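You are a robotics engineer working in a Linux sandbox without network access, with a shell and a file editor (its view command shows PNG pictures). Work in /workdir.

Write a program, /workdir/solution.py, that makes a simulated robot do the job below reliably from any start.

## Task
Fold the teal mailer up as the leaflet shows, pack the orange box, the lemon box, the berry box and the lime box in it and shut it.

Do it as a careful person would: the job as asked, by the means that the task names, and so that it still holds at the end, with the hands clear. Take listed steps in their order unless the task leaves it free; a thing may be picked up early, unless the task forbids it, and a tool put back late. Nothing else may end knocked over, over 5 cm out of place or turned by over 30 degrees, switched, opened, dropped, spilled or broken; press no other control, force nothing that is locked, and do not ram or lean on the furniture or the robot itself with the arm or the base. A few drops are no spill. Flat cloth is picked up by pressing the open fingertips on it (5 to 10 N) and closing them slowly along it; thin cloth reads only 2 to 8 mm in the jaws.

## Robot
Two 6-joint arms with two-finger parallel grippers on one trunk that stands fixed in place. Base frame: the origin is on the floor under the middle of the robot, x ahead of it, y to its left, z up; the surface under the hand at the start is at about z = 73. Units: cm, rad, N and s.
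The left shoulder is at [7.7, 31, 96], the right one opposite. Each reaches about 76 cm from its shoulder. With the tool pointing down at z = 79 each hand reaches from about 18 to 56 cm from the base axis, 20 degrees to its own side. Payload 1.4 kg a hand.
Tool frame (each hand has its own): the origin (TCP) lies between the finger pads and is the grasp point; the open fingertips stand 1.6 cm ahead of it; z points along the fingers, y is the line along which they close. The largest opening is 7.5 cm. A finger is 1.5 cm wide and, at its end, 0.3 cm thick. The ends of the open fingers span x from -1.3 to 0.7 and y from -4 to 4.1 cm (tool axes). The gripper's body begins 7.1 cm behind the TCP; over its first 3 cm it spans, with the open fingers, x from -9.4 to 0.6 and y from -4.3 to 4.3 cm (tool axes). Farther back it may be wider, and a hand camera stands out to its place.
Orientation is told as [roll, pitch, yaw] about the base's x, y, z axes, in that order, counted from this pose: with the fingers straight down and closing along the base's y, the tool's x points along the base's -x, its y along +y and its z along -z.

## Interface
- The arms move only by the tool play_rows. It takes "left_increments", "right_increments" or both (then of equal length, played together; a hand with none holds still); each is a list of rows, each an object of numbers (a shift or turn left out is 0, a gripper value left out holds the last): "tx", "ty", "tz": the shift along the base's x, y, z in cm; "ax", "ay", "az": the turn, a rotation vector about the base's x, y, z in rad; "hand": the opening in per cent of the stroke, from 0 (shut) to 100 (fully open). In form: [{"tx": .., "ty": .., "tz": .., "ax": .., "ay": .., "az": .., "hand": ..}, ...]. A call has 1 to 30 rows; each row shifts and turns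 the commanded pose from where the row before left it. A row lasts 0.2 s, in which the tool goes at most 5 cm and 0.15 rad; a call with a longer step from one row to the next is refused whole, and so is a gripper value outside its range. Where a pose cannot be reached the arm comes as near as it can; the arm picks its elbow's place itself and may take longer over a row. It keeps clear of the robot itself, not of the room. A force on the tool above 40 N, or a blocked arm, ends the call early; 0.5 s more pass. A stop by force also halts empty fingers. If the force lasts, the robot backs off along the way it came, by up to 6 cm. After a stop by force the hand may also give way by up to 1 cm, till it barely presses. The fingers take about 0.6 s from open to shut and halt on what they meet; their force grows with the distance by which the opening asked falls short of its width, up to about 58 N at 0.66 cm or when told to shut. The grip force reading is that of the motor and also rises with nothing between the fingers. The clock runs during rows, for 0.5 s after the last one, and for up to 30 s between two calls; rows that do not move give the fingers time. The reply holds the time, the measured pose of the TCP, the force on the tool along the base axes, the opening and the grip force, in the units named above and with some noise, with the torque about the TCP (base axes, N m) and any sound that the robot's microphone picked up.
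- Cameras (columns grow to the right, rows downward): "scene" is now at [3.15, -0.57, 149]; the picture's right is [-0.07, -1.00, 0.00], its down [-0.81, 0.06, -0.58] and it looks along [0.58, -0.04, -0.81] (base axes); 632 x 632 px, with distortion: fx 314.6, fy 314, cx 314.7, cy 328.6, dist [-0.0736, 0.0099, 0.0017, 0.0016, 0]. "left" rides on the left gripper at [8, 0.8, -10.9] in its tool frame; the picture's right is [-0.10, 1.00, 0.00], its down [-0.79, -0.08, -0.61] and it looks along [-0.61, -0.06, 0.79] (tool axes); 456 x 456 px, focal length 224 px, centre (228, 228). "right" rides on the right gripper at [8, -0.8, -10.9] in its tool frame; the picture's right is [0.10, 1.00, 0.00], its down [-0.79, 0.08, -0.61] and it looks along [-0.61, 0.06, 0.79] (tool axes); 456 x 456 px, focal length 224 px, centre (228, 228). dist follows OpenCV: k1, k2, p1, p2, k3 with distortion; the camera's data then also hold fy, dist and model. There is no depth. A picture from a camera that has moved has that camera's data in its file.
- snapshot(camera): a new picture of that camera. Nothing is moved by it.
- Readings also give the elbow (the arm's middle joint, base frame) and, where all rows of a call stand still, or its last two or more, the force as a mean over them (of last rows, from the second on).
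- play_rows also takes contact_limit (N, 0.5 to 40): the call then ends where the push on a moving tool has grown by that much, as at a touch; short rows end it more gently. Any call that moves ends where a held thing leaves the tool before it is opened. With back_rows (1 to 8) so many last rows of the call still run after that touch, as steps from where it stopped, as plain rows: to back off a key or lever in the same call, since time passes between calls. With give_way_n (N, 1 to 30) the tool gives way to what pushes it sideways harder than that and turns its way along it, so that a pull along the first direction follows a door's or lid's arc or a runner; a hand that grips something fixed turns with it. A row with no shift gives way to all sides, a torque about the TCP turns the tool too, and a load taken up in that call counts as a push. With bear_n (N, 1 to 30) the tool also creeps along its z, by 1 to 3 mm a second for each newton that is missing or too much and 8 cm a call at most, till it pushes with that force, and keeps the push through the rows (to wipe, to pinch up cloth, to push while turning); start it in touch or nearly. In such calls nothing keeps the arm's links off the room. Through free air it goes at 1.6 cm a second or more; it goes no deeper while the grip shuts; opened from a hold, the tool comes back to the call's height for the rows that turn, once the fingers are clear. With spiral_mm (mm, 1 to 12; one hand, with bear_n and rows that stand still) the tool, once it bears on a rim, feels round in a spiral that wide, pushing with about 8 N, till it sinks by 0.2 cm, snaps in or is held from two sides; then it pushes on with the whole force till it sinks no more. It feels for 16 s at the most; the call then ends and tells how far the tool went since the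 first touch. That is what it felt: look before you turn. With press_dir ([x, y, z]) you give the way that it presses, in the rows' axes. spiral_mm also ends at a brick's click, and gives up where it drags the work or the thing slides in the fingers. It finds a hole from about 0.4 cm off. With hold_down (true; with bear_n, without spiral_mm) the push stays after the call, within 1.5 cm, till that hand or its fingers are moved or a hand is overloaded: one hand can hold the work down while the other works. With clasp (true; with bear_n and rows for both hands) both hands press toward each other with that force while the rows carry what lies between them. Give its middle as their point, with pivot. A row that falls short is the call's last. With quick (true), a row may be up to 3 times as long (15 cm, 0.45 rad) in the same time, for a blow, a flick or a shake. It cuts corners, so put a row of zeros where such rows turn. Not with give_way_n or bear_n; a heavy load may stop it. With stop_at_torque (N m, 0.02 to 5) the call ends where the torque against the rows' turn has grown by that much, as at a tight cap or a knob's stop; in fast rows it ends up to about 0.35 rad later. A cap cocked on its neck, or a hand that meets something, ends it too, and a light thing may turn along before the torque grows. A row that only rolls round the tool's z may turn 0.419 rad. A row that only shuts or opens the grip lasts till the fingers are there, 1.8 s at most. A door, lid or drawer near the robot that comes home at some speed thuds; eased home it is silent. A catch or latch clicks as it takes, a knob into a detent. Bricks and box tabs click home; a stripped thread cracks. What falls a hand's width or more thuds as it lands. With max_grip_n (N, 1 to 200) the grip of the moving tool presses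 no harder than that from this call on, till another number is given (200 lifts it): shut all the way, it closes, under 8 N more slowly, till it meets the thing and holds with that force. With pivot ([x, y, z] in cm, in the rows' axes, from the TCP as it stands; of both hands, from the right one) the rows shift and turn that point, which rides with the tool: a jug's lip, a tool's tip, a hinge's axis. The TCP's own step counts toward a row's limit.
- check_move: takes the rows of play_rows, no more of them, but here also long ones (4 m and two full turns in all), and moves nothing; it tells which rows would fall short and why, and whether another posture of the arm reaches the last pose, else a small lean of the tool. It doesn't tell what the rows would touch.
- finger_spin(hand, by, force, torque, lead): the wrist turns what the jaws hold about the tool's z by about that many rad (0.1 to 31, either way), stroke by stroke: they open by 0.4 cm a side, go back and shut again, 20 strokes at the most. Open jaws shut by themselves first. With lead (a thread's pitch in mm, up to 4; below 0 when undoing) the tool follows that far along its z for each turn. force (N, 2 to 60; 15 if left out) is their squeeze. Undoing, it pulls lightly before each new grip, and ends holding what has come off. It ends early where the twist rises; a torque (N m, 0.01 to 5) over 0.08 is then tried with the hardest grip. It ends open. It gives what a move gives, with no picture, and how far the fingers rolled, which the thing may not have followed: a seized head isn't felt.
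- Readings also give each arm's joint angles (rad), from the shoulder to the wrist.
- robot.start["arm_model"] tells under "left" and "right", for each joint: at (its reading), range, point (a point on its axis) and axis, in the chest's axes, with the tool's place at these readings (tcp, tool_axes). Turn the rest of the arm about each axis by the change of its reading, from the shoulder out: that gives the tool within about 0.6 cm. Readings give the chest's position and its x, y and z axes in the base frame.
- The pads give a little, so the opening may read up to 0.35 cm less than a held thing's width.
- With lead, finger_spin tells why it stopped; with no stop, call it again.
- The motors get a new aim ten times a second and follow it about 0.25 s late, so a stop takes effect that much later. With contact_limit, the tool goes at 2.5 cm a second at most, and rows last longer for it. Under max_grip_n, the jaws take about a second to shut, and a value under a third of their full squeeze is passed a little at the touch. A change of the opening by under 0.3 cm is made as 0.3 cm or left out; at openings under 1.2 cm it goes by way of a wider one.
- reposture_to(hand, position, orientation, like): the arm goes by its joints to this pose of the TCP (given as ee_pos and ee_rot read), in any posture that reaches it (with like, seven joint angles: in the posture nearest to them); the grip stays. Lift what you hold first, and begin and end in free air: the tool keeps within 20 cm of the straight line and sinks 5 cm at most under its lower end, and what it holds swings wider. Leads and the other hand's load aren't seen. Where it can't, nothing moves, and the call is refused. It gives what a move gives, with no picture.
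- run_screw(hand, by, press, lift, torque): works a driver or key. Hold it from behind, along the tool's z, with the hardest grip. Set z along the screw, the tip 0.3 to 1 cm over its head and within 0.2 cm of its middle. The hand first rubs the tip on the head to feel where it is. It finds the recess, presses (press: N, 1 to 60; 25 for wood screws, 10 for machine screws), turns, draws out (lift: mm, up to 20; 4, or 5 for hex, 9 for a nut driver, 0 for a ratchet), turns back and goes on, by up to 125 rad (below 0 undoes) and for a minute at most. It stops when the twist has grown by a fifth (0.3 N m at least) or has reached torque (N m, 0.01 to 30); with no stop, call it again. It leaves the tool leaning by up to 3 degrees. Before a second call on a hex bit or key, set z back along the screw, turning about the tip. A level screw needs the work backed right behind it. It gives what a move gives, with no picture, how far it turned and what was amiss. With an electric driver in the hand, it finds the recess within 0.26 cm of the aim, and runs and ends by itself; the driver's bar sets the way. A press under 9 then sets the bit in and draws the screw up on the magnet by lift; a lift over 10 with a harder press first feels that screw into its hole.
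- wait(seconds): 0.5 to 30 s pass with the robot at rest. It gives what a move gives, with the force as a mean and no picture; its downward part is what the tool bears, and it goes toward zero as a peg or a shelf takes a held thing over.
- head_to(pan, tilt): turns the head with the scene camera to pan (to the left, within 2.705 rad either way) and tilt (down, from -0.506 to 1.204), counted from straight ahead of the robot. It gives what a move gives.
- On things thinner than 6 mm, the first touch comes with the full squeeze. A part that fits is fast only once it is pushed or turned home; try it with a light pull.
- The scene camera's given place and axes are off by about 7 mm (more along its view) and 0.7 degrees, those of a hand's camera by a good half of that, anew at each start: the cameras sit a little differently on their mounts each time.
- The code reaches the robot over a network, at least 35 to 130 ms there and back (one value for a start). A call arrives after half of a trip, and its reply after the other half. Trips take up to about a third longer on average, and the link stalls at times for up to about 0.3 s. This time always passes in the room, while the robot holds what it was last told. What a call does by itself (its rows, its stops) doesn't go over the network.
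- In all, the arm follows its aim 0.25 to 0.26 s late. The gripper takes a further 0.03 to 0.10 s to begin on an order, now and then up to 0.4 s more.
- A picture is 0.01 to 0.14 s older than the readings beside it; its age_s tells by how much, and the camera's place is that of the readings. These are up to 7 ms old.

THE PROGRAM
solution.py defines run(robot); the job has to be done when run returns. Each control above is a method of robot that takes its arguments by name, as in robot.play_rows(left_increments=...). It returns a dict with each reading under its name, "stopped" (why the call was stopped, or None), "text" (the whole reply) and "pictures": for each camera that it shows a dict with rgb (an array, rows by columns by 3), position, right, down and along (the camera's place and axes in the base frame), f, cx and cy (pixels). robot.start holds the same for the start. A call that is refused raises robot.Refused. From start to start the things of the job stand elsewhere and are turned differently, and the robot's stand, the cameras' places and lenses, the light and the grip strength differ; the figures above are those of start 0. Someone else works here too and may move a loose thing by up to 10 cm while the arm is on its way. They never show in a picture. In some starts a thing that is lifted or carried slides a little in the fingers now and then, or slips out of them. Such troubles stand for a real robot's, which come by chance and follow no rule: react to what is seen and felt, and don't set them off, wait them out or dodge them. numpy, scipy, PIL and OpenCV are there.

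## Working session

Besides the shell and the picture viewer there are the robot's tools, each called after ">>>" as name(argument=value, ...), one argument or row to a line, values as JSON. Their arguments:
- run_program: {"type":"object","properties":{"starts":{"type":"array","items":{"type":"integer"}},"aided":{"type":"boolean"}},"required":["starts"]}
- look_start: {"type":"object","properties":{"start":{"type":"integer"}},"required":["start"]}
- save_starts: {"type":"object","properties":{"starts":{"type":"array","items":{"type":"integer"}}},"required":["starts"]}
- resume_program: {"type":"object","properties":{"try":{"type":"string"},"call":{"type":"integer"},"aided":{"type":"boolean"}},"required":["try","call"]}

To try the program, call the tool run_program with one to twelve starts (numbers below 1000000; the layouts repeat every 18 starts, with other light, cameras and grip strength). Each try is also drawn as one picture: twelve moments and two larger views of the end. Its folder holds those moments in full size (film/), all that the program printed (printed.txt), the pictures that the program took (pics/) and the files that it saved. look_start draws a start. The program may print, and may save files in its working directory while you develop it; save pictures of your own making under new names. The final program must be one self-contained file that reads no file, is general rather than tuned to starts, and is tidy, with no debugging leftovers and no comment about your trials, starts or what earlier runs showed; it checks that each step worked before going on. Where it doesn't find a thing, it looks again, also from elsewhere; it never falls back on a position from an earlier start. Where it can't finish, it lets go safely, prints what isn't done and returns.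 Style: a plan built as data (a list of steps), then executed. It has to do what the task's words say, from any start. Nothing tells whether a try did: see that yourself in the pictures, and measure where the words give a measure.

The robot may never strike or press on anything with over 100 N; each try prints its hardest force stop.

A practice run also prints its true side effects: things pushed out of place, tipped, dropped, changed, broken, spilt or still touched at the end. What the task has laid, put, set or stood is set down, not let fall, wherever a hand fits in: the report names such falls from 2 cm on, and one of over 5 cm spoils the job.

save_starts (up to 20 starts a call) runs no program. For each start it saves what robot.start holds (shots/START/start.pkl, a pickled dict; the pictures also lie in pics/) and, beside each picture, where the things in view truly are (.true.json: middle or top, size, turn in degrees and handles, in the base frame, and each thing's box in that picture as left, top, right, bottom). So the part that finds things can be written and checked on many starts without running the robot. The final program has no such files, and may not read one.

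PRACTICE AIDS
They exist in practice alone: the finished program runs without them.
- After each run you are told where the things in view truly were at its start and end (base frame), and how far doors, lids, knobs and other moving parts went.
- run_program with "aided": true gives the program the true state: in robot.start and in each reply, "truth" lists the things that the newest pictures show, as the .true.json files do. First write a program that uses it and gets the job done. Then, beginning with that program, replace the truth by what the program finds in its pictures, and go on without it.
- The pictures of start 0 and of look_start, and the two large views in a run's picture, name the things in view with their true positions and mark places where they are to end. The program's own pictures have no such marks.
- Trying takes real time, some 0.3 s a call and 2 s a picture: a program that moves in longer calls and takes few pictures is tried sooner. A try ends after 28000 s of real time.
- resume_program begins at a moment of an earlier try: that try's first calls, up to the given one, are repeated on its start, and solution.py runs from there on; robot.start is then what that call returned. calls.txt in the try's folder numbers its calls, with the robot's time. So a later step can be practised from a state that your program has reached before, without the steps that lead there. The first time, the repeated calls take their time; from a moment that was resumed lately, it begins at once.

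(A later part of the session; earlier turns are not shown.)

```bash
cd /workdir; ls; wc -l src/*.py dev/*.py; cat src/a_geom.py
```

```text
__pycache__
dev
pics
runs
shots
solution.py
src
start0
   187 src/a_geom.py
   159 src/b_vision.py
   261 src/c_robot.py
    48 src/d_cal.py
   185 src/e_job.py
    28 dev/an2.py
    47 dev/base.py
    29 dev/cal0.py
     8 dev/crop.py
    72 dev/dbg.py
    15 dev/dims.py
    25 dev/e1.py
    30 dev/e2.py
    20 dev/e3.py
    28 dev/e4.py
    36 dev/e5.py
    32 dev/e6.py
    22 dev/e7.py
    72 dev/fit0.py
    37 dev/job.py
    20 dev/k.py
    63 dev/lib0.py
    99 dev/off.py
    18 dev/t_find.py
    20 dev/util.py
    28 dev/x1.py
    11 dev/x2.py
    24 dev/x3.py
    15 dev/x4.py
    43 dev/x5.py
    26 dev/x6.py
    29 dev/x7.py
    31 dev/x8.py
   103 dev/x9.py
  1871 total
import copy
import itertools
import re

import cv2
import numpy as np
from scipy.ndimage import map_coordinates
from scipy.optimize import least_squares
from scipy.spatial.transform import Rotation

SIDES = {"left": -1, "right": 1}        # sign of each hand's side along the mailer's length
TABLE_Z = 73.0
UP = np.array([0.0, 0.0, 1.0])


class Trouble(Exception):
    """A step could not be done."""


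# ---------------------------------------------------------------- geometry

def turn(vector):
    return cv2.Rodrigues(np.asarray(vector, float))[0]


def turn_vector(matrix):
    return Rotation.from_matrix(matrix).as_rotvec()


def about(axis, degrees):
    return turn(np.asarray(axis, float) * np.radians(degrees))


def unit(vector):
    vector = np.asarray(vector, float)
    return vector / np.linalg.norm(vector, axis=-1, keepdims=True)


def wrap(degrees, period=360.0):
    return (degrees + period / 2) % period - period / 2


FINGERS_DOWN = np.diag([-1.0, 1.0, -1.0])


def read_rotation(angles):
    return Rotation.from_euler("xyz", angles).as_matrix() @ FINGERS_DOWN


# ---------------------------------------------------------------- the mailer
# Flat coordinates (cm): u along the floor's length, v toward the lid, w out of the inner face.

CARD = 0.16
WALL = 5.0              # height of the walls
HALF_V = 4.89           # creases of the front and back wall
EAR_U = 8.05            # creases of the ears
SIDE_U = 8.28           # creases of the outer side walls
LID_U = 7.46            # creases of the lid's wings
LID = 9.58              # depth of the lid


def _panels():
    """name: (parent, point on the crease, crease axis, outline), parents first."""
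    def both(half):
        return half + [(-u, v) for u, v in reversed(half)]

    notch = [(1.1 * np.cos(a), -9.9 + 1.05 * np.sin(a)) for a in np.radians([70, 35, 0])]
    panels = {
        "floor": (None, (0, 0), (1, 0), both([(SIDE_U, -HALF_V), (SIDE_U, HALF_V)])),
        "front": ("floor", (0, -HALF_V), (-1, 0), both(notch + [(EAR_U, -9.9), (EAR_U, -HALF_V)])),
        "back": ("floor", (0, HALF_V), (1, 0), both([(EAR_U, HALF_V), (EAR_U, 9.89)])),
        "lid": ("back", (0, 9.89), (1, 0), both([(LID_U, 9.89), (LID_U, 19.47)])),
        "tuck": ("lid", (0, 19.47), (1, 0),
                 both([(7.0, 19.47), (7.0, 22.0), (6.75, 22.95), (6.0, 23.7), (5.0, 23.95)])),
    }
    ear = [(EAR_U, 5.08), (12.15, 5.08), (12.5, 5.45), (12.5, 8.05), (10.2, 9.6), (EAR_U, 9.72)]
    right = {
        "front ear": ("front", EAR_U, [(u, -v) for u, v in reversed(ear)]),
        "back ear": ("back", EAR_U, ear),
        "outer": ("floor", SIDE_U, [(SIDE_U, -4.9), (13.29, -4.9), (13.29, 4.9), (SIDE_U, 4.9)]),
        "rim": ("{} outer", 13.29, [(13.29, -4.65), (13.76, -4.65), (13.76, 4.65), (13.29, 4.65)]),
        "inner": ("{} rim", 13.76, [(13.76, -4.62), (18.58, -4.32), (18.58, 4.32), (13.76, 4.62)]),
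        "wing": ("lid", LID_U, [(LID_U, 10.0), (8.7, 10.5), (9.7, 11.3), (10.7, 12.5),
                                (11.58, 14.1), (11.58, 17.6), (LID_U, 19.0)]),
    }
    for side, s in SIDES.items():
        for name, (parent, crease, outline) in right.items():
            outline = [(s * u, v) for u, v in outline][::s]
            panels[f"{side} {name}"] = (parent.format(side), (s * crease, 0), (0, -s), outline)
    return {name: (parent, np.r_[point, 0.0], np.r_[axis, 0.0], np.c_[outline, np.zeros(len(outline))])
            for name, (parent, point, axis, outline) in panels.items()}


PANELS = _panels()


class Mailer:
    """Where the mailer lies (x, y, yaw) and how far each crease is folded, all angles in degrees."""

    def __init__(self, values):
        self.values = {name: 0.0 for name in PANELS if name != "floor"} | values

    def __getitem__(self, key):
        return self.values[key]

    def but(self, changes):
        return Mailer(self.values | changes)

    @property
    def axes(self):
        return about(UP, self["yaw"])

    @property
    def origin(self):
        return np.array([self["x"], self["y"], TABLE_Z])

    def place(self, point):
        """From the mailer's axes (u, v, height over the table) to the base frame."""
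        return np.asarray(point, float) @ self.axes.T + self.origin

    def local(self, point):
        return (np.asarray(point, float) - self.origin) @ self.axes

    def frames(self):
        """For each panel, the rotation and shift that take its flat coordinates to the base frame."""
        frames = {"floor": (self.axes, self.origin + UP * CARD / 2)}
        for name, (parent, point, axis, _) in PANELS.items():
            if parent:
                rot, shift = frames[parent]
                fold = about(axis, self[name])
                frames[name] = (rot @ fold, shift + rot @ (point - fold @ point))
        return frames

    def outlines(self):
        return {name: PANELS[name][3] @ rot.T + shift for name, (rot, shift) in self.frames().items()}


# ---------------------------------------------------------------- arm kinematics

JOINTS = [0, 1, 3, 4, 5, 6]


class Chain:
    """The six joints of one arm."""

    def __init__(self, start, side):
        model = start["arm_model"][side]
        chest = np.array(start["chest position"], float)
        self.zero = np.array(model["at"])[JOINTS]
        self.limits = np.array(model["range"])[JOINTS]
        self.points = np.array(model["point"])[JOINTS] + chest
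        self.axes = unit(np.array(model["axis"])[JOINTS])
        self.tcp = np.array(model["tcp"]) + chest
        self.tool = Rotation.from_matrix(np.array(model["tool_axes"]).T).as_matrix()

    def adjusted(self, offsets, shift, tilt):
        """This chain with offsets in its joints, and with its shoulder shifted and tilted."""
        chain, rot, shoulder = copy.copy(self), turn(np.r_[tilt, 0.0]), self.points[0]
        chain.zero, chain.axes, chain.tool = self.zero - offsets, self.axes @ rot.T, rot @ self.tool
        chain.points, chain.tcp = ((p - shoulder) @ rot.T + shoulder + shift for p in (self.points, self.tcp))
        return chain

    def links(self, q):
        """The TCP, the tool's axes, and a point and the direction of each joint's axis."""
        rot, shift, points, axes = np.eye(3), np.zeros(3), [], []
        for point, axis, angle in zip(self.points, self.axes, q - self.zero):
            points.append(rot @ point + shift)
            axes.append(rot @ axis)
            step = turn(axis * angle)
            shift = shift + rot @ (point - step @ point)
            rot = rot @ step
        return rot @ self.tcp + shift, rot @ self.tool, np.array(points), np.array(axes)

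    def pose(self, q):
        return self.links(q)[:2]

    def solve(self, position, rotation, q, lever=20.0):
        """Joint angles near q for a pose, and by how much (cm) they miss it."""
        for _ in range(60):
            tcp, tool, points, axes = self.links(q)
            miss = np.r_[position - tcp, lever * cv2.Rodrigues(rotation @ tool.T)[0].ravel()]
            if np.linalg.norm(miss) < 0.005:
                break
            jac = np.vstack([np.cross(axes, tcp - points).T, lever * axes.T])
            step = np.linalg.solve(jac.T @ jac + 0.5 * np.eye(6), jac.T @ miss)
            q = q + step * min(1.0, 0.4 / np.abs(step).max())
        return q, np.linalg.norm(miss)
```

```bash
cd /workdir; cat src/c_robot.py; cat src/e_job.py
```

```text
# ---------------------------------------------------------------- the arms

TIP = np.array([0.0, 0.0, 1.6])                 # end of the shut fingers, tool frame
STROKE = 7.5
STIFFNESS = np.array([80.0, 70.0, 80.0, 10.0, 10.0, 10.0])              # N m / rad
FRICTION = np.array([0.004, 0.014, 0.0125, 0.009, 0.007, 0.0065])       # rad that a joint trails by
BACKLASH = np.array([0.0025, 0.001, 0.001, 0.001, 0.0017, 0.0015])      # rad that a link trails its motor by
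SAG = np.array([0.0, -0.005, 0.003, 0.003, 0.0, 0.0])
BODY_LIMITS = (([0.0, 0.0, -21.6], 23.0), ([10.0, 0.0, -12.5], 18.5))   # wrist and camera: least x
MIDDLE = np.array([0.6, 0.6, 1.6, 0.9, 1.57, 0.0])                      # a posture to start searches from


class Pose:
    """Where the fingertip is to be, the tool's axes, and the force (N) and torque (N cm) it is to exert there.

    pace is the way (cm) per row on the straight line to this pose; with None the joints swing straight there.
    """

    def __init__(self, tip, axes, force=(0, 0, 0), opening=None, pace=2.0):
        self.tip, self.axes, self.opening, self.pace = np.array(tip, float), axes, opening, pace
        self.force = np.r_[force, np.zeros(6 - len(force))]

    def shifted(self, shift, force=(0, 0, 0), opening=None, pace=2.0):
        return Pose(self.tip + shift, self.axes, force, opening, pace)

    def toward(self, other, share):
        axes = turn(share * turn_vector(other.axes @ self.axes.T)) @ self.axes
        return Pose(self.tip + share * (other.tip - self.tip), axes,
                    self.force + share * (other.force - self.force), other.opening)

    def rows_to(self, other, pace):
        """How many rows the way to another pose takes."""
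        angle = np.linalg.norm(turn_vector(other.axes @ self.axes.T))
        return max(np.linalg.norm(other.tip - self.tip) / pace, angle / min(0.13, 0.04 + 0.045 * pace),
                   np.linalg.norm(other.force[:3] - self.force[:3]) / 8)


class Arm:
    """One arm: its calibration, its readings and what it was last told."""

    def __init__(self, start, side):
        self.side, self.chain = side, Chain(start, side)
        self.true, self.mount = self.chain, np.zeros(6)
        self.read(start)
        self.forget_aim()

    def read(self, reply):
        self.joints = np.array(reply[f"{self.side}_joint angles"], float)[JOINTS]
        self.opening = reply[f"{self.side}_opening"]
        self.told = (np.array(reply[f"{self.side}_ee_pos"], float), read_rotation(reply[f"{self.side}_ee_rot"]))

    def forget_aim(self):
        """Take the arm's present place for its aim, as the robot does after a stop."""
        self.aim = self.told
        self.wanted, self.lead, self.trim = self.joints.copy(), np.zeros(6), np.zeros(6)
        self.force = np.zeros(6)

    def pose_at(self, joints):
        tcp, axes = self.true.pose(joints)
        return Pose(tcp + axes @ TIP, axes)

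    @property
    def pose(self):
        return self.pose_at(self.joints)

    @property
    def goal(self):
        return self.pose_at(self.wanted).shifted(0, self.force)

    def solve(self, pose, near=None, margin=0.03):
        """The joint readings for a pose, or None where it is out of reach."""
        q, miss = self.true.solve(pose.tip - pose.axes @ TIP, pose.axes, MIDDLE if near is None else near)
        low, high = self.chain.limits.T
        inside = (q > low + margin).all() and (q < high - margin).all() and q[2] > 0.35 + margin
        return q if miss < 0.05 and inside else None

    def clear_of_body(self, pose):
        """Whether the wrist and the camera keep their distance from the robot's chest."""
        return min((pose.tip + pose.axes @ point)[0] - least for point, least in BODY_LIMITS) > 0

    def reaches(self, poses, margin=0.1):
        return all(self.clear_of_body(pose) and self.solve(pose, margin=margin) is not None for pose in poses)

    def easy_axes(self, points):
        """The most upright axes, the camera toward the shoulder, in which the fingertip gets to all the points."""
        away = np.mean(points, 0) - self.chain.points[0]
        yaw = np.degrees(np.arctan2(-away[1], -away[0]))
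        for pitch in (0, 10, 20, 30, 38):
            axes = tool_axes(yaw, pitch)
            if self.reaches((Pose(point, axes) for point in points), 0.2):
                break
        return axes

    def tip_jacobian(self, joints):
        tcp, tool, points, axes = self.true.links(joints)
        return np.c_[np.cross(axes, tcp + tool @ TIP - points), axes].T

    def track(self, poses):
        """(joints, force, opening) for each row of the way through the poses."""
        rows, last, joints = [], self.goal, self.wanted
        for pose in poses:
            if pose.pace is None:
                first, joints = joints, self.reach(pose)
                way = [self.pose_at(first + k / 8 * (joints - first)) for k in range(9)]
                count = 1 + int(8 * max(a.rows_to(b, 4.0) for a, b in zip(way, way[1:])))
                rows += [(first + k / count * (joints - first), pose.force, pose.opening) for k in range(1, count + 1)]
            else:
                count = 1 + int(last.rows_to(pose, pose.pace))
                for k in range(1, count + 1):
                    between = last.toward(pose, k / count)
                    joints = self.reach(between, joints)
                    rows.append((joints, between.force, between.opening))
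            last = pose
        return rows

    def reach(self, pose, near=None):
        joints = self.solve(pose, near, margin=0.0)
        if joints is None:
            raise Trouble(f"the {self.side} hand cannot reach {pose.tip.round(1)}")
        return joints

    def advance(self, joints, force):
        """Move the aim so that the joints come to these angles against friction and a force; gives the step."""
        self.lead = np.clip(self.lead + 3 * (joints - self.wanted), -FRICTION, FRICTION)
        self.wanted, self.force = joints, force
        bend = self.tip_jacobian(joints).T @ force / 100 / STIFFNESS
        low, high = self.chain.limits.T
        aim = self.chain.pose(np.clip(joints + self.lead + self.trim + bend - SAG, low + 0.01, high - 0.01))
        step = np.r_[aim[0] - self.aim[0], turn_vector(aim[1] @ self.aim[1].T)]
        self.aim = aim
        return step


def row_at(rows, share):
    """The row of (joints, force, opening) at a share of the way through a track."""
    place = max(share * len(rows) - 1, 0)
    (joints, force, _), after = rows[int(place)], rows[min(int(np.ceil(place)), len(rows) - 1)]
    return joints + place % 1 * (after[0] - joints), force + place % 1 * (after[1] - force), after[2]


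class Rig:
    """The robot: moves the calibrated arms and takes pictures."""

    def __init__(self, robot):
        self.robot = robot
        self.arms = {side: Arm(robot.start, side) for side in SIDES}
        self.scene_error = np.zeros(6)
        self.reply, self.clicks = robot.start, 0

    def take(self, reply):
        self.reply = reply
        self.clicks += "click" in str(reply.get("heard"))
        for arm in self.arms.values():
            arm.read(reply)

    def play(self, tracks, holding=False, **options):
        """Play rows of (joints, force, opening), for one arm or for both at once."""
        count = max(len(rows) for rows in tracks.values())
        waiting = [{side: row_at(rows, (k + 1) / count) for side, rows in tracks.items()} for k in range(count)]
        while waiting:
            played, done = {side: [] for side in tracks}, []
            for number, rows in enumerate(waiting):
                if len(done) > 24:
                    break
                steps = {side: self.arms[side].advance(*row[:2]) for side, row in rows.items()}
                parts = 1 + int(max(max(np.linalg.norm(s[:3]) / 4.9, np.linalg.norm(s[3:]) / 0.148)
                                    for s in steps.values()))
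                done += [number + 1] * parts
                for side, step in steps.items():
                    row = dict(zip(("tx", "ty", "tz", "ax", "ay", "az"), map(float, step / parts)))
                    if rows[side][2] is not None:
                        row["hand"] = float(np.clip(100 * rows[side][2] / STROKE, 0, 100))
                    played[side] += [row] * parts
            self.take(self.robot.play_rows(**{f"{side}_increments": rows for side, rows in played.items()}, **options))
            stop = self.reply["stopped"]
            if stop and "left the tool" in stop and not holding:
                for side in tracks:
                    self.arms[side].aim = self.arms[side].told
                waiting = waiting[done[int(re.search(r"row (\d+)", stop).group(1)) - 1] - 1:]
            elif stop:
                for side in tracks:
                    self.arms[side].forget_aim()
                raise Trouble(f"a move was cut short: {stop}")
            elif "out of reach" in self.reply["text"]:
                raise Trouble("a pose was out of reach")
            else:
                waiting = waiting[done[-1]:]

    def move(self, side, *poses, **options):
        self.move_both({side: poses}, **options)

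    def wait(self, seconds):
        self.take(self.robot.wait(seconds=seconds))

    def move_both(self, paths, **options):
        for side, poses in paths.items():
            if poses[0].pace is None:
                self.arms[side].trim = np.zeros(6)
        self.play({side: self.arms[side].track(poses) for side, poses in paths.items()}, **options)

    def move_together(self, stages):
        """Move hands through lists of poses, stage by stage, so that they begin and end each stage at once."""
        for paths in zip(*stages.values()):
            self.move_both(dict(zip(stages, paths)))

    def settle(self, *sides, within=0.12, tries=3):
        """Take out what the free hands still miss their goals by."""
        for _ in range(tries):
            arms = [self.arms[side] for side in sides]
            arms = [arm for arm in arms if np.linalg.norm(arm.pose.tip - arm.goal.tip) > within]
            if not arms:
                return
            for arm in arms:
                miss = arm.wanted - arm.joints
                moving = np.abs(miss) > 0.0015
                arm.trim = np.clip(np.where(moving, arm.trim + miss * 0.8, arm.trim), -2 * FRICTION, 2 * FRICTION)
                arm.lead = np.where(moving & (miss * arm.lead < 0), 0.6 * FRICTION * np.sign(miss), arm.lead)
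            self.play({arm.side: [(arm.wanted, arm.force, None)] for arm in arms})

    def look(self, camera):
        picture = self.robot.snapshot(camera=camera)["pictures"][camera]
        view = View(camera, picture)
        if camera in self.arms:
            view.ride_on(self.arms[camera])
        self.place_camera(view)
        return view

    def place_camera(self, view):
        """Put a view's camera where the calibration has it."""
        position, axes = view.told
        if view.camera in self.arms:
            arm = self.arms[view.camera]
            tcp, tool = arm.true.pose(view.joints)
            view.position, view.axes = tcp + tool @ (position + arm.mount[:3]), tool @ turn(arm.mount[3:]) @ axes
        else:
            view.position, view.axes = position + self.scene_error[:3], turn(self.scene_error[3:]) @ axes


def tool_axes(yaw, pitch=0.0, lean=0.0, toward=0.0):
    """Fingers down with the camera on the side `yaw`, that side dipped by `pitch`, then leaned to point `toward`."""
    side = about(UP, toward) @ [1.0, 0.0, 0.0]
    return about(np.cross(side, UP), lean) @ about(UP, yaw) @ about([0, 1, 0], pitch) @ np.diag([1.0, -1.0, -1.0])


class Stance:
    """A way to hold a hand at the mailer. Places and angles are written for the right hand, mirrored for the left."""

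    def __init__(self, mailer, side, yaw=0.0, pitch=0.0, lean=0.0, toward=90.0):
        sign, axes = SIDES[side], tool_axes(yaw, pitch, lean, toward)
        self.origin, self.frame = mailer.origin, mailer.axes * [sign, 1, 1]
        self.axes = self.frame @ axes * [1, sign, 1]
        self.corner = 0.55 * np.clip(pitch / 10, -1, 1) * self.axes[:, 0]      # the fingertip's lower corner
        self.across = -self.frame @ axes[:, 1]

    def at(self, point, force=(0, 0, 0), opening=None, pace=2.0, finger=0.0):
        """The pose with the fingertip, or a finger that far along the jaws' line, at a point (u, v, height)."""
        lever, force = self.corner + finger * self.across, self.frame @ np.asarray(force, float)
        return Pose(self.origin + self.frame @ np.asarray(point, float) - lever, self.axes,
                    np.r_[force, np.cross(lever, force)], opening, pace)


# ---------------------------------------------------------------- the job

OTHER = {"left": "right", "right": "left"}
CENTRE = np.array([0.0, 6.0, 0.15])     # middle of the flat blank's upper face
FOLLOW = 0.8            # share of the fingers' way that a blank dragged by them goes
GAP = 7.8               # between the open fingertips


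def stays(angle):
    """The angle that a crease springs back to from this one."""
    return 0.6 * (angle - 15)


def outside(mailer, side, panel, u, v, clear=0.4):
    """A point off a panel's outer face and the direction into that face, as the hand on that side sees them."""
    rot, shift = mailer.frames()[panel]
    mirror = np.array([SIDES[side], 1, 1])
    point = mailer.local(rot @ (np.array([u, v, -clear]) * mirror) + shift)
    return point * mirror, rot[:, 2] @ mailer.axes * mirror


def grip_pose(place, half_turn, pitch, lean=0):
    """The pose that takes a box lying at (x, y, yaw) across its width."""
    x, y, yaw = place
    axes = tool_axes(yaw + half_turn, pitch, lean, yaw + half_turn + 90)
    middle = np.array([x, y, TABLE_Z + 1.15])
    return Pose(middle + axes[:, 2] * (0.6 - 0.55 * np.sin(np.radians(pitch))) / np.cos(np.radians(pitch)), axes)


class Job:
    def __init__(self, robot):
        self.rig = Rig(robot)
        self.mailer = None

    def note(self, *what):
        pass

    def rest_pose(self, side):
        return Pose([26, -26 * SIDES[side], 90], tool_axes(-110 * SIDES[side]), opening=0, pace=None)

    def rest(self, *sides):
        self.rig.move_both({side: [self.rest_pose(side)] for side in sides})

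    def stroke(self, goal, spots):
        """Press fingertips on these spots of the flat blank and slide it toward a goal; it follows only in part."""
        paths = {}
        for side, spot in spots.items():
            arm, start, end = self.rig.arms[side], self.mailer.place(spot), goal.place(spot)
            centre, swing = self.mailer.place(CENTRE), wrap(goal["yaw"] - self.mailer["yaw"])
            shift = goal.place(CENTRE) - centre
            way = [centre + t * shift + about(UP, t * swing) @ (start - centre) for t in np.linspace(0, 1 / FOLLOW, 7)]
            axes = arm.easy_axes(way)
            drags = [-8 * UP + 3.5 * unit(b - a) for a, b in zip(way, way[1:])]
            paths[side] = ([Pose(start + 7 * UP, axes, opening=0, pace=None)],
                           [Pose(start + UP, axes), Pose(start, axes, -2 * UP, pace=0.4), Pose(start, axes, -8 * UP)],
                           [Pose(point, axes, drag, pace=1.0) for point, drag in zip(way[1:], drags)],
                           [Pose(way[-1], axes, -8 * UP), Pose(way[-1], axes), Pose(way[-1] + 7 * UP, axes)])
        self.rig.move_together(paths)

    def square_up(self, x):
        for _ in range(12):
            mailer, final = self.mailer, Mailer({"x": x, "y": 0.0, "yaw": -90.0})
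            swing, shift = wrap(final["yaw"] - mailer["yaw"]), final.place(CENTRE) - mailer.place(CENTRE)
            if abs(swing) < 3 and np.linalg.norm(shift) < 1.2:
                return
            if np.linalg.norm(shift) > 4:
                shift *= min(1, 10 / np.linalg.norm(shift))
                side = "left" if (mailer.place(CENTRE) + shift / 2)[1] > 0 else "right"
                near = mailer.local([34, -6 * SIDES[side], TABLE_Z] - shift) - CENTRE
                spots, swing = {side: CENTRE + near * min(1, 5 / np.linalg.norm(near))}, 0
            else:
                swing = np.clip(swing, -35, 35)
                spots = {side: CENTRE + about(UP, -90 - mailer["yaw"] - swing / FOLLOW / 2) @ [11 * sign, 0, 0]
                         for side, sign in SIDES.items()}
            goal = mailer.but({"yaw": mailer["yaw"] + swing})
            corner = goal.origin + mailer.place(CENTRE) + shift - goal.place(CENTRE)
            self.stroke(goal.but({"x": corner[0], "y": corner[1]}), spots)
            self.rest(*spots)
            self.see()

    def pinch(self, side, panel, crease, way, length, least=8, target=45, press=14, bear=0.3):
        """Lift a flat panel's edge: one finger stands on the card, the other carries the edge round it.

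        crease is the point (u, v) of the crease to work at, way the direction (degrees) from there to the edge.
        """
        rig, arm, first = self.rig, self.rig.arms[side], max(self.mailer[panel], 0.0)
        out, yaw = about(UP, way)[:, 0], 0 if way else -90
        gap = GAP - 0.8
        behind = gap - length * np.cos(np.radians(first))
        anchor = np.r_[crease, 0.1] - behind * out

        def pose(roll, gap, force, share=0.0, opening=None, lift=0.0, pace=2.0):
            """The hand rolled about the standing finger; the other one takes a share of the force."""
            along = np.cos(np.radians(roll - 1.2)) * out + np.sin(np.radians(roll - 1.2)) * UP
            return Stance(self.mailer, side, yaw, max(pitch, np.interp(roll, (5, 25), (0, 28))), roll - 1.2, way).at(
                anchor + lift * UP + share * gap * along, -force * UP, opening, pace, out.sum() * gap * (share - 0.5))

        for pitch in range(least, 40, 4):
            if arm.reaches(pose(roll, GAP, 0, lift=lift) for roll in (0, 10, 20, 30) for lift in (0, 6)):
                break
        rig.move(side, pose(0, GAP, 0, opening=STROKE, lift=6, pace=None), pose(0, GAP, 0, lift=0.7), max_grip_n=9)
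        rig.settle(side)
        rig.move(side, pose(0, GAP, 2, 0.5, pace=0.3), pose(0, GAP, press / 2, bear), pose(0, GAP, press, bear))
        rig.move(side, *[pose(0, gap, press, bear, gap - 2.8)] * 7)
        first_gap = arm.opening
        rate = length / (length + behind)
        for angles in np.array_split(np.arange(first + 3, target + 1, 3.0), 3):
            path = []
            for angle in angles:
                roll = rate * (angle - first)
                gap = behind * np.cos(np.radians(roll)) + length * np.cos(np.radians(angle - roll))
                path.append(pose(roll, gap, min(press + roll, 21), 0, gap - 2.8))
            rig.move(side, *path, holding=True)
            print(" p%d o%.1f>%.1f a%s" % (pitch, first_gap, arm.opening, tr(rig, panel)), end="")
            if arm.opening < gap - 2.2:
                break
        else:
            rig.wait(4)
        back = min(roll, rate * max(stays(target) - first, 0))
        rig.move(side, pose(back, gap, press), pose(back, GAP, 6, 0, STROKE), pose(back, GAP, 3), pose(back, GAP, 0, lift=0.5),
                 pose(back, GAP, 0, lift=4), pose(0, GAP, 0, lift=6))
        print(" ->", tr(rig, panel))

    def ramp(self, side, panel, *place):
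        for _ in range(8):
            try:
                self.pinch(side, panel, *place)
            except Trouble as trouble:
                print(trouble)
                goal = self.rig.arms[side].goal
                self.rig.move(side, goal.shifted(UP, opening=STROKE), goal.shifted(6 * UP))
            self.see()
            if self.mailer[panel] > 11:
                return
        raise Trouble(f"the edge of the {panel} panel did not come up")

    def hold(self, side, spot, stance, opening=0, force=12, height=0.15):
        """Press the card down at a spot (u, v) and stay there."""
        stance, spot = Stance(self.mailer, side, *stance), np.r_[spot, height]
        above = stance.at(spot).shifted(-8 * stance.axes[:, 2], opening=opening, pace=None)
        self.rig.move(side, above, stance.at(spot + UP), stance.at(spot, -2 * UP, pace=0.4), stance.at(spot, -force * UP))

    def withdraw(self, side):
        """Ease off, back the hand out along its fingers and take it to its rest."""
        goal = self.rig.arms[side].goal
        self.rig.move(side, goal.shifted(0), goal.shifted(0.6 * UP), goal.shifted(0.6 * UP - 8 * goal.axes[:, 2]))
        self.rest(side)

    def arc(self, side, panel, keys, stiffness=0.0, step=5):
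        """Poses of a fingertip that follows a panel's outer face; keys are (angle, u, v, clearance, *stance).

        The finger leans on the panel as hard as a crease of that stiffness (N cm per degree) pushes back.
        """
        keys, poses, (_, crease, axis, _) = np.array(keys, float), [], PANELS[panel]
        for first, last in zip(keys, keys[1:]):
            for angle, u, v, clear, *stance in np.linspace(first, last, 2 + int(abs(last[0] - first[0]) / step))[1:]:
                point, inward = outside(self.mailer.but({panel: angle}), side, panel, u, v, clear)
                point[2] = max(point[2], 0.4)
                lever = np.linalg.norm(np.cross([SIDES[side] * u, v, 0] - crease, axis))
                push = stiffness * max(angle - max(self.mailer[panel], stays(angle)), 0) / lever
                poses.append(Stance(self.mailer, side, *stance).at(point, push * inward, opening=0, pace=0.8))
        return poses

    def grips(self, side, box, goal, pitches=(0, 12, 24, 36, 45)):
        """Ways to hold a box that reach both where it is and where it is to go: pairs of poses, the best first."""
        arm, found = self.rig.arms[side], []
        for lean, pitch, flip, turned in itertools.product((0, 10, -10), pitches, (0, 180), (0, 180)):
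            pair = [grip_pose(place, half, pitch, lean) for place, half in ((box, flip), (goal, turned))]
            if all(arm.solve(pose.shifted(rise * UP), margin=0.1) is not None for pose in pair for rise in (0, 6)):
                found.append(pair)
        return found

    def carry(self, side, take, put):
        rig, arm = self.rig, self.rig.arms[side]
        rig.move(side, take.shifted(7 * UP, opening=5.6, pace=None), take.shifted(2.5 * UP))
        rig.settle(side)
        rig.move(side, take.shifted(0, pace=1.0))
        rig.move(side, *[take.shifted(0, opening=0)] * 5, max_grip_n=15)
        self.note("gripped %.2f" % arm.opening)
        rig.move(side, take.shifted(3.5 * UP), put.shifted(3.5 * UP, pace=3.0), put.shifted(UP))
        rig.settle(side)
        rig.move(side, put.shifted(0, -UP, pace=0.4))
        rig.move(side, *[put.shifted(0, opening=5.0)] * 3, put.shifted(6 * UP), max_grip_n=200)
```

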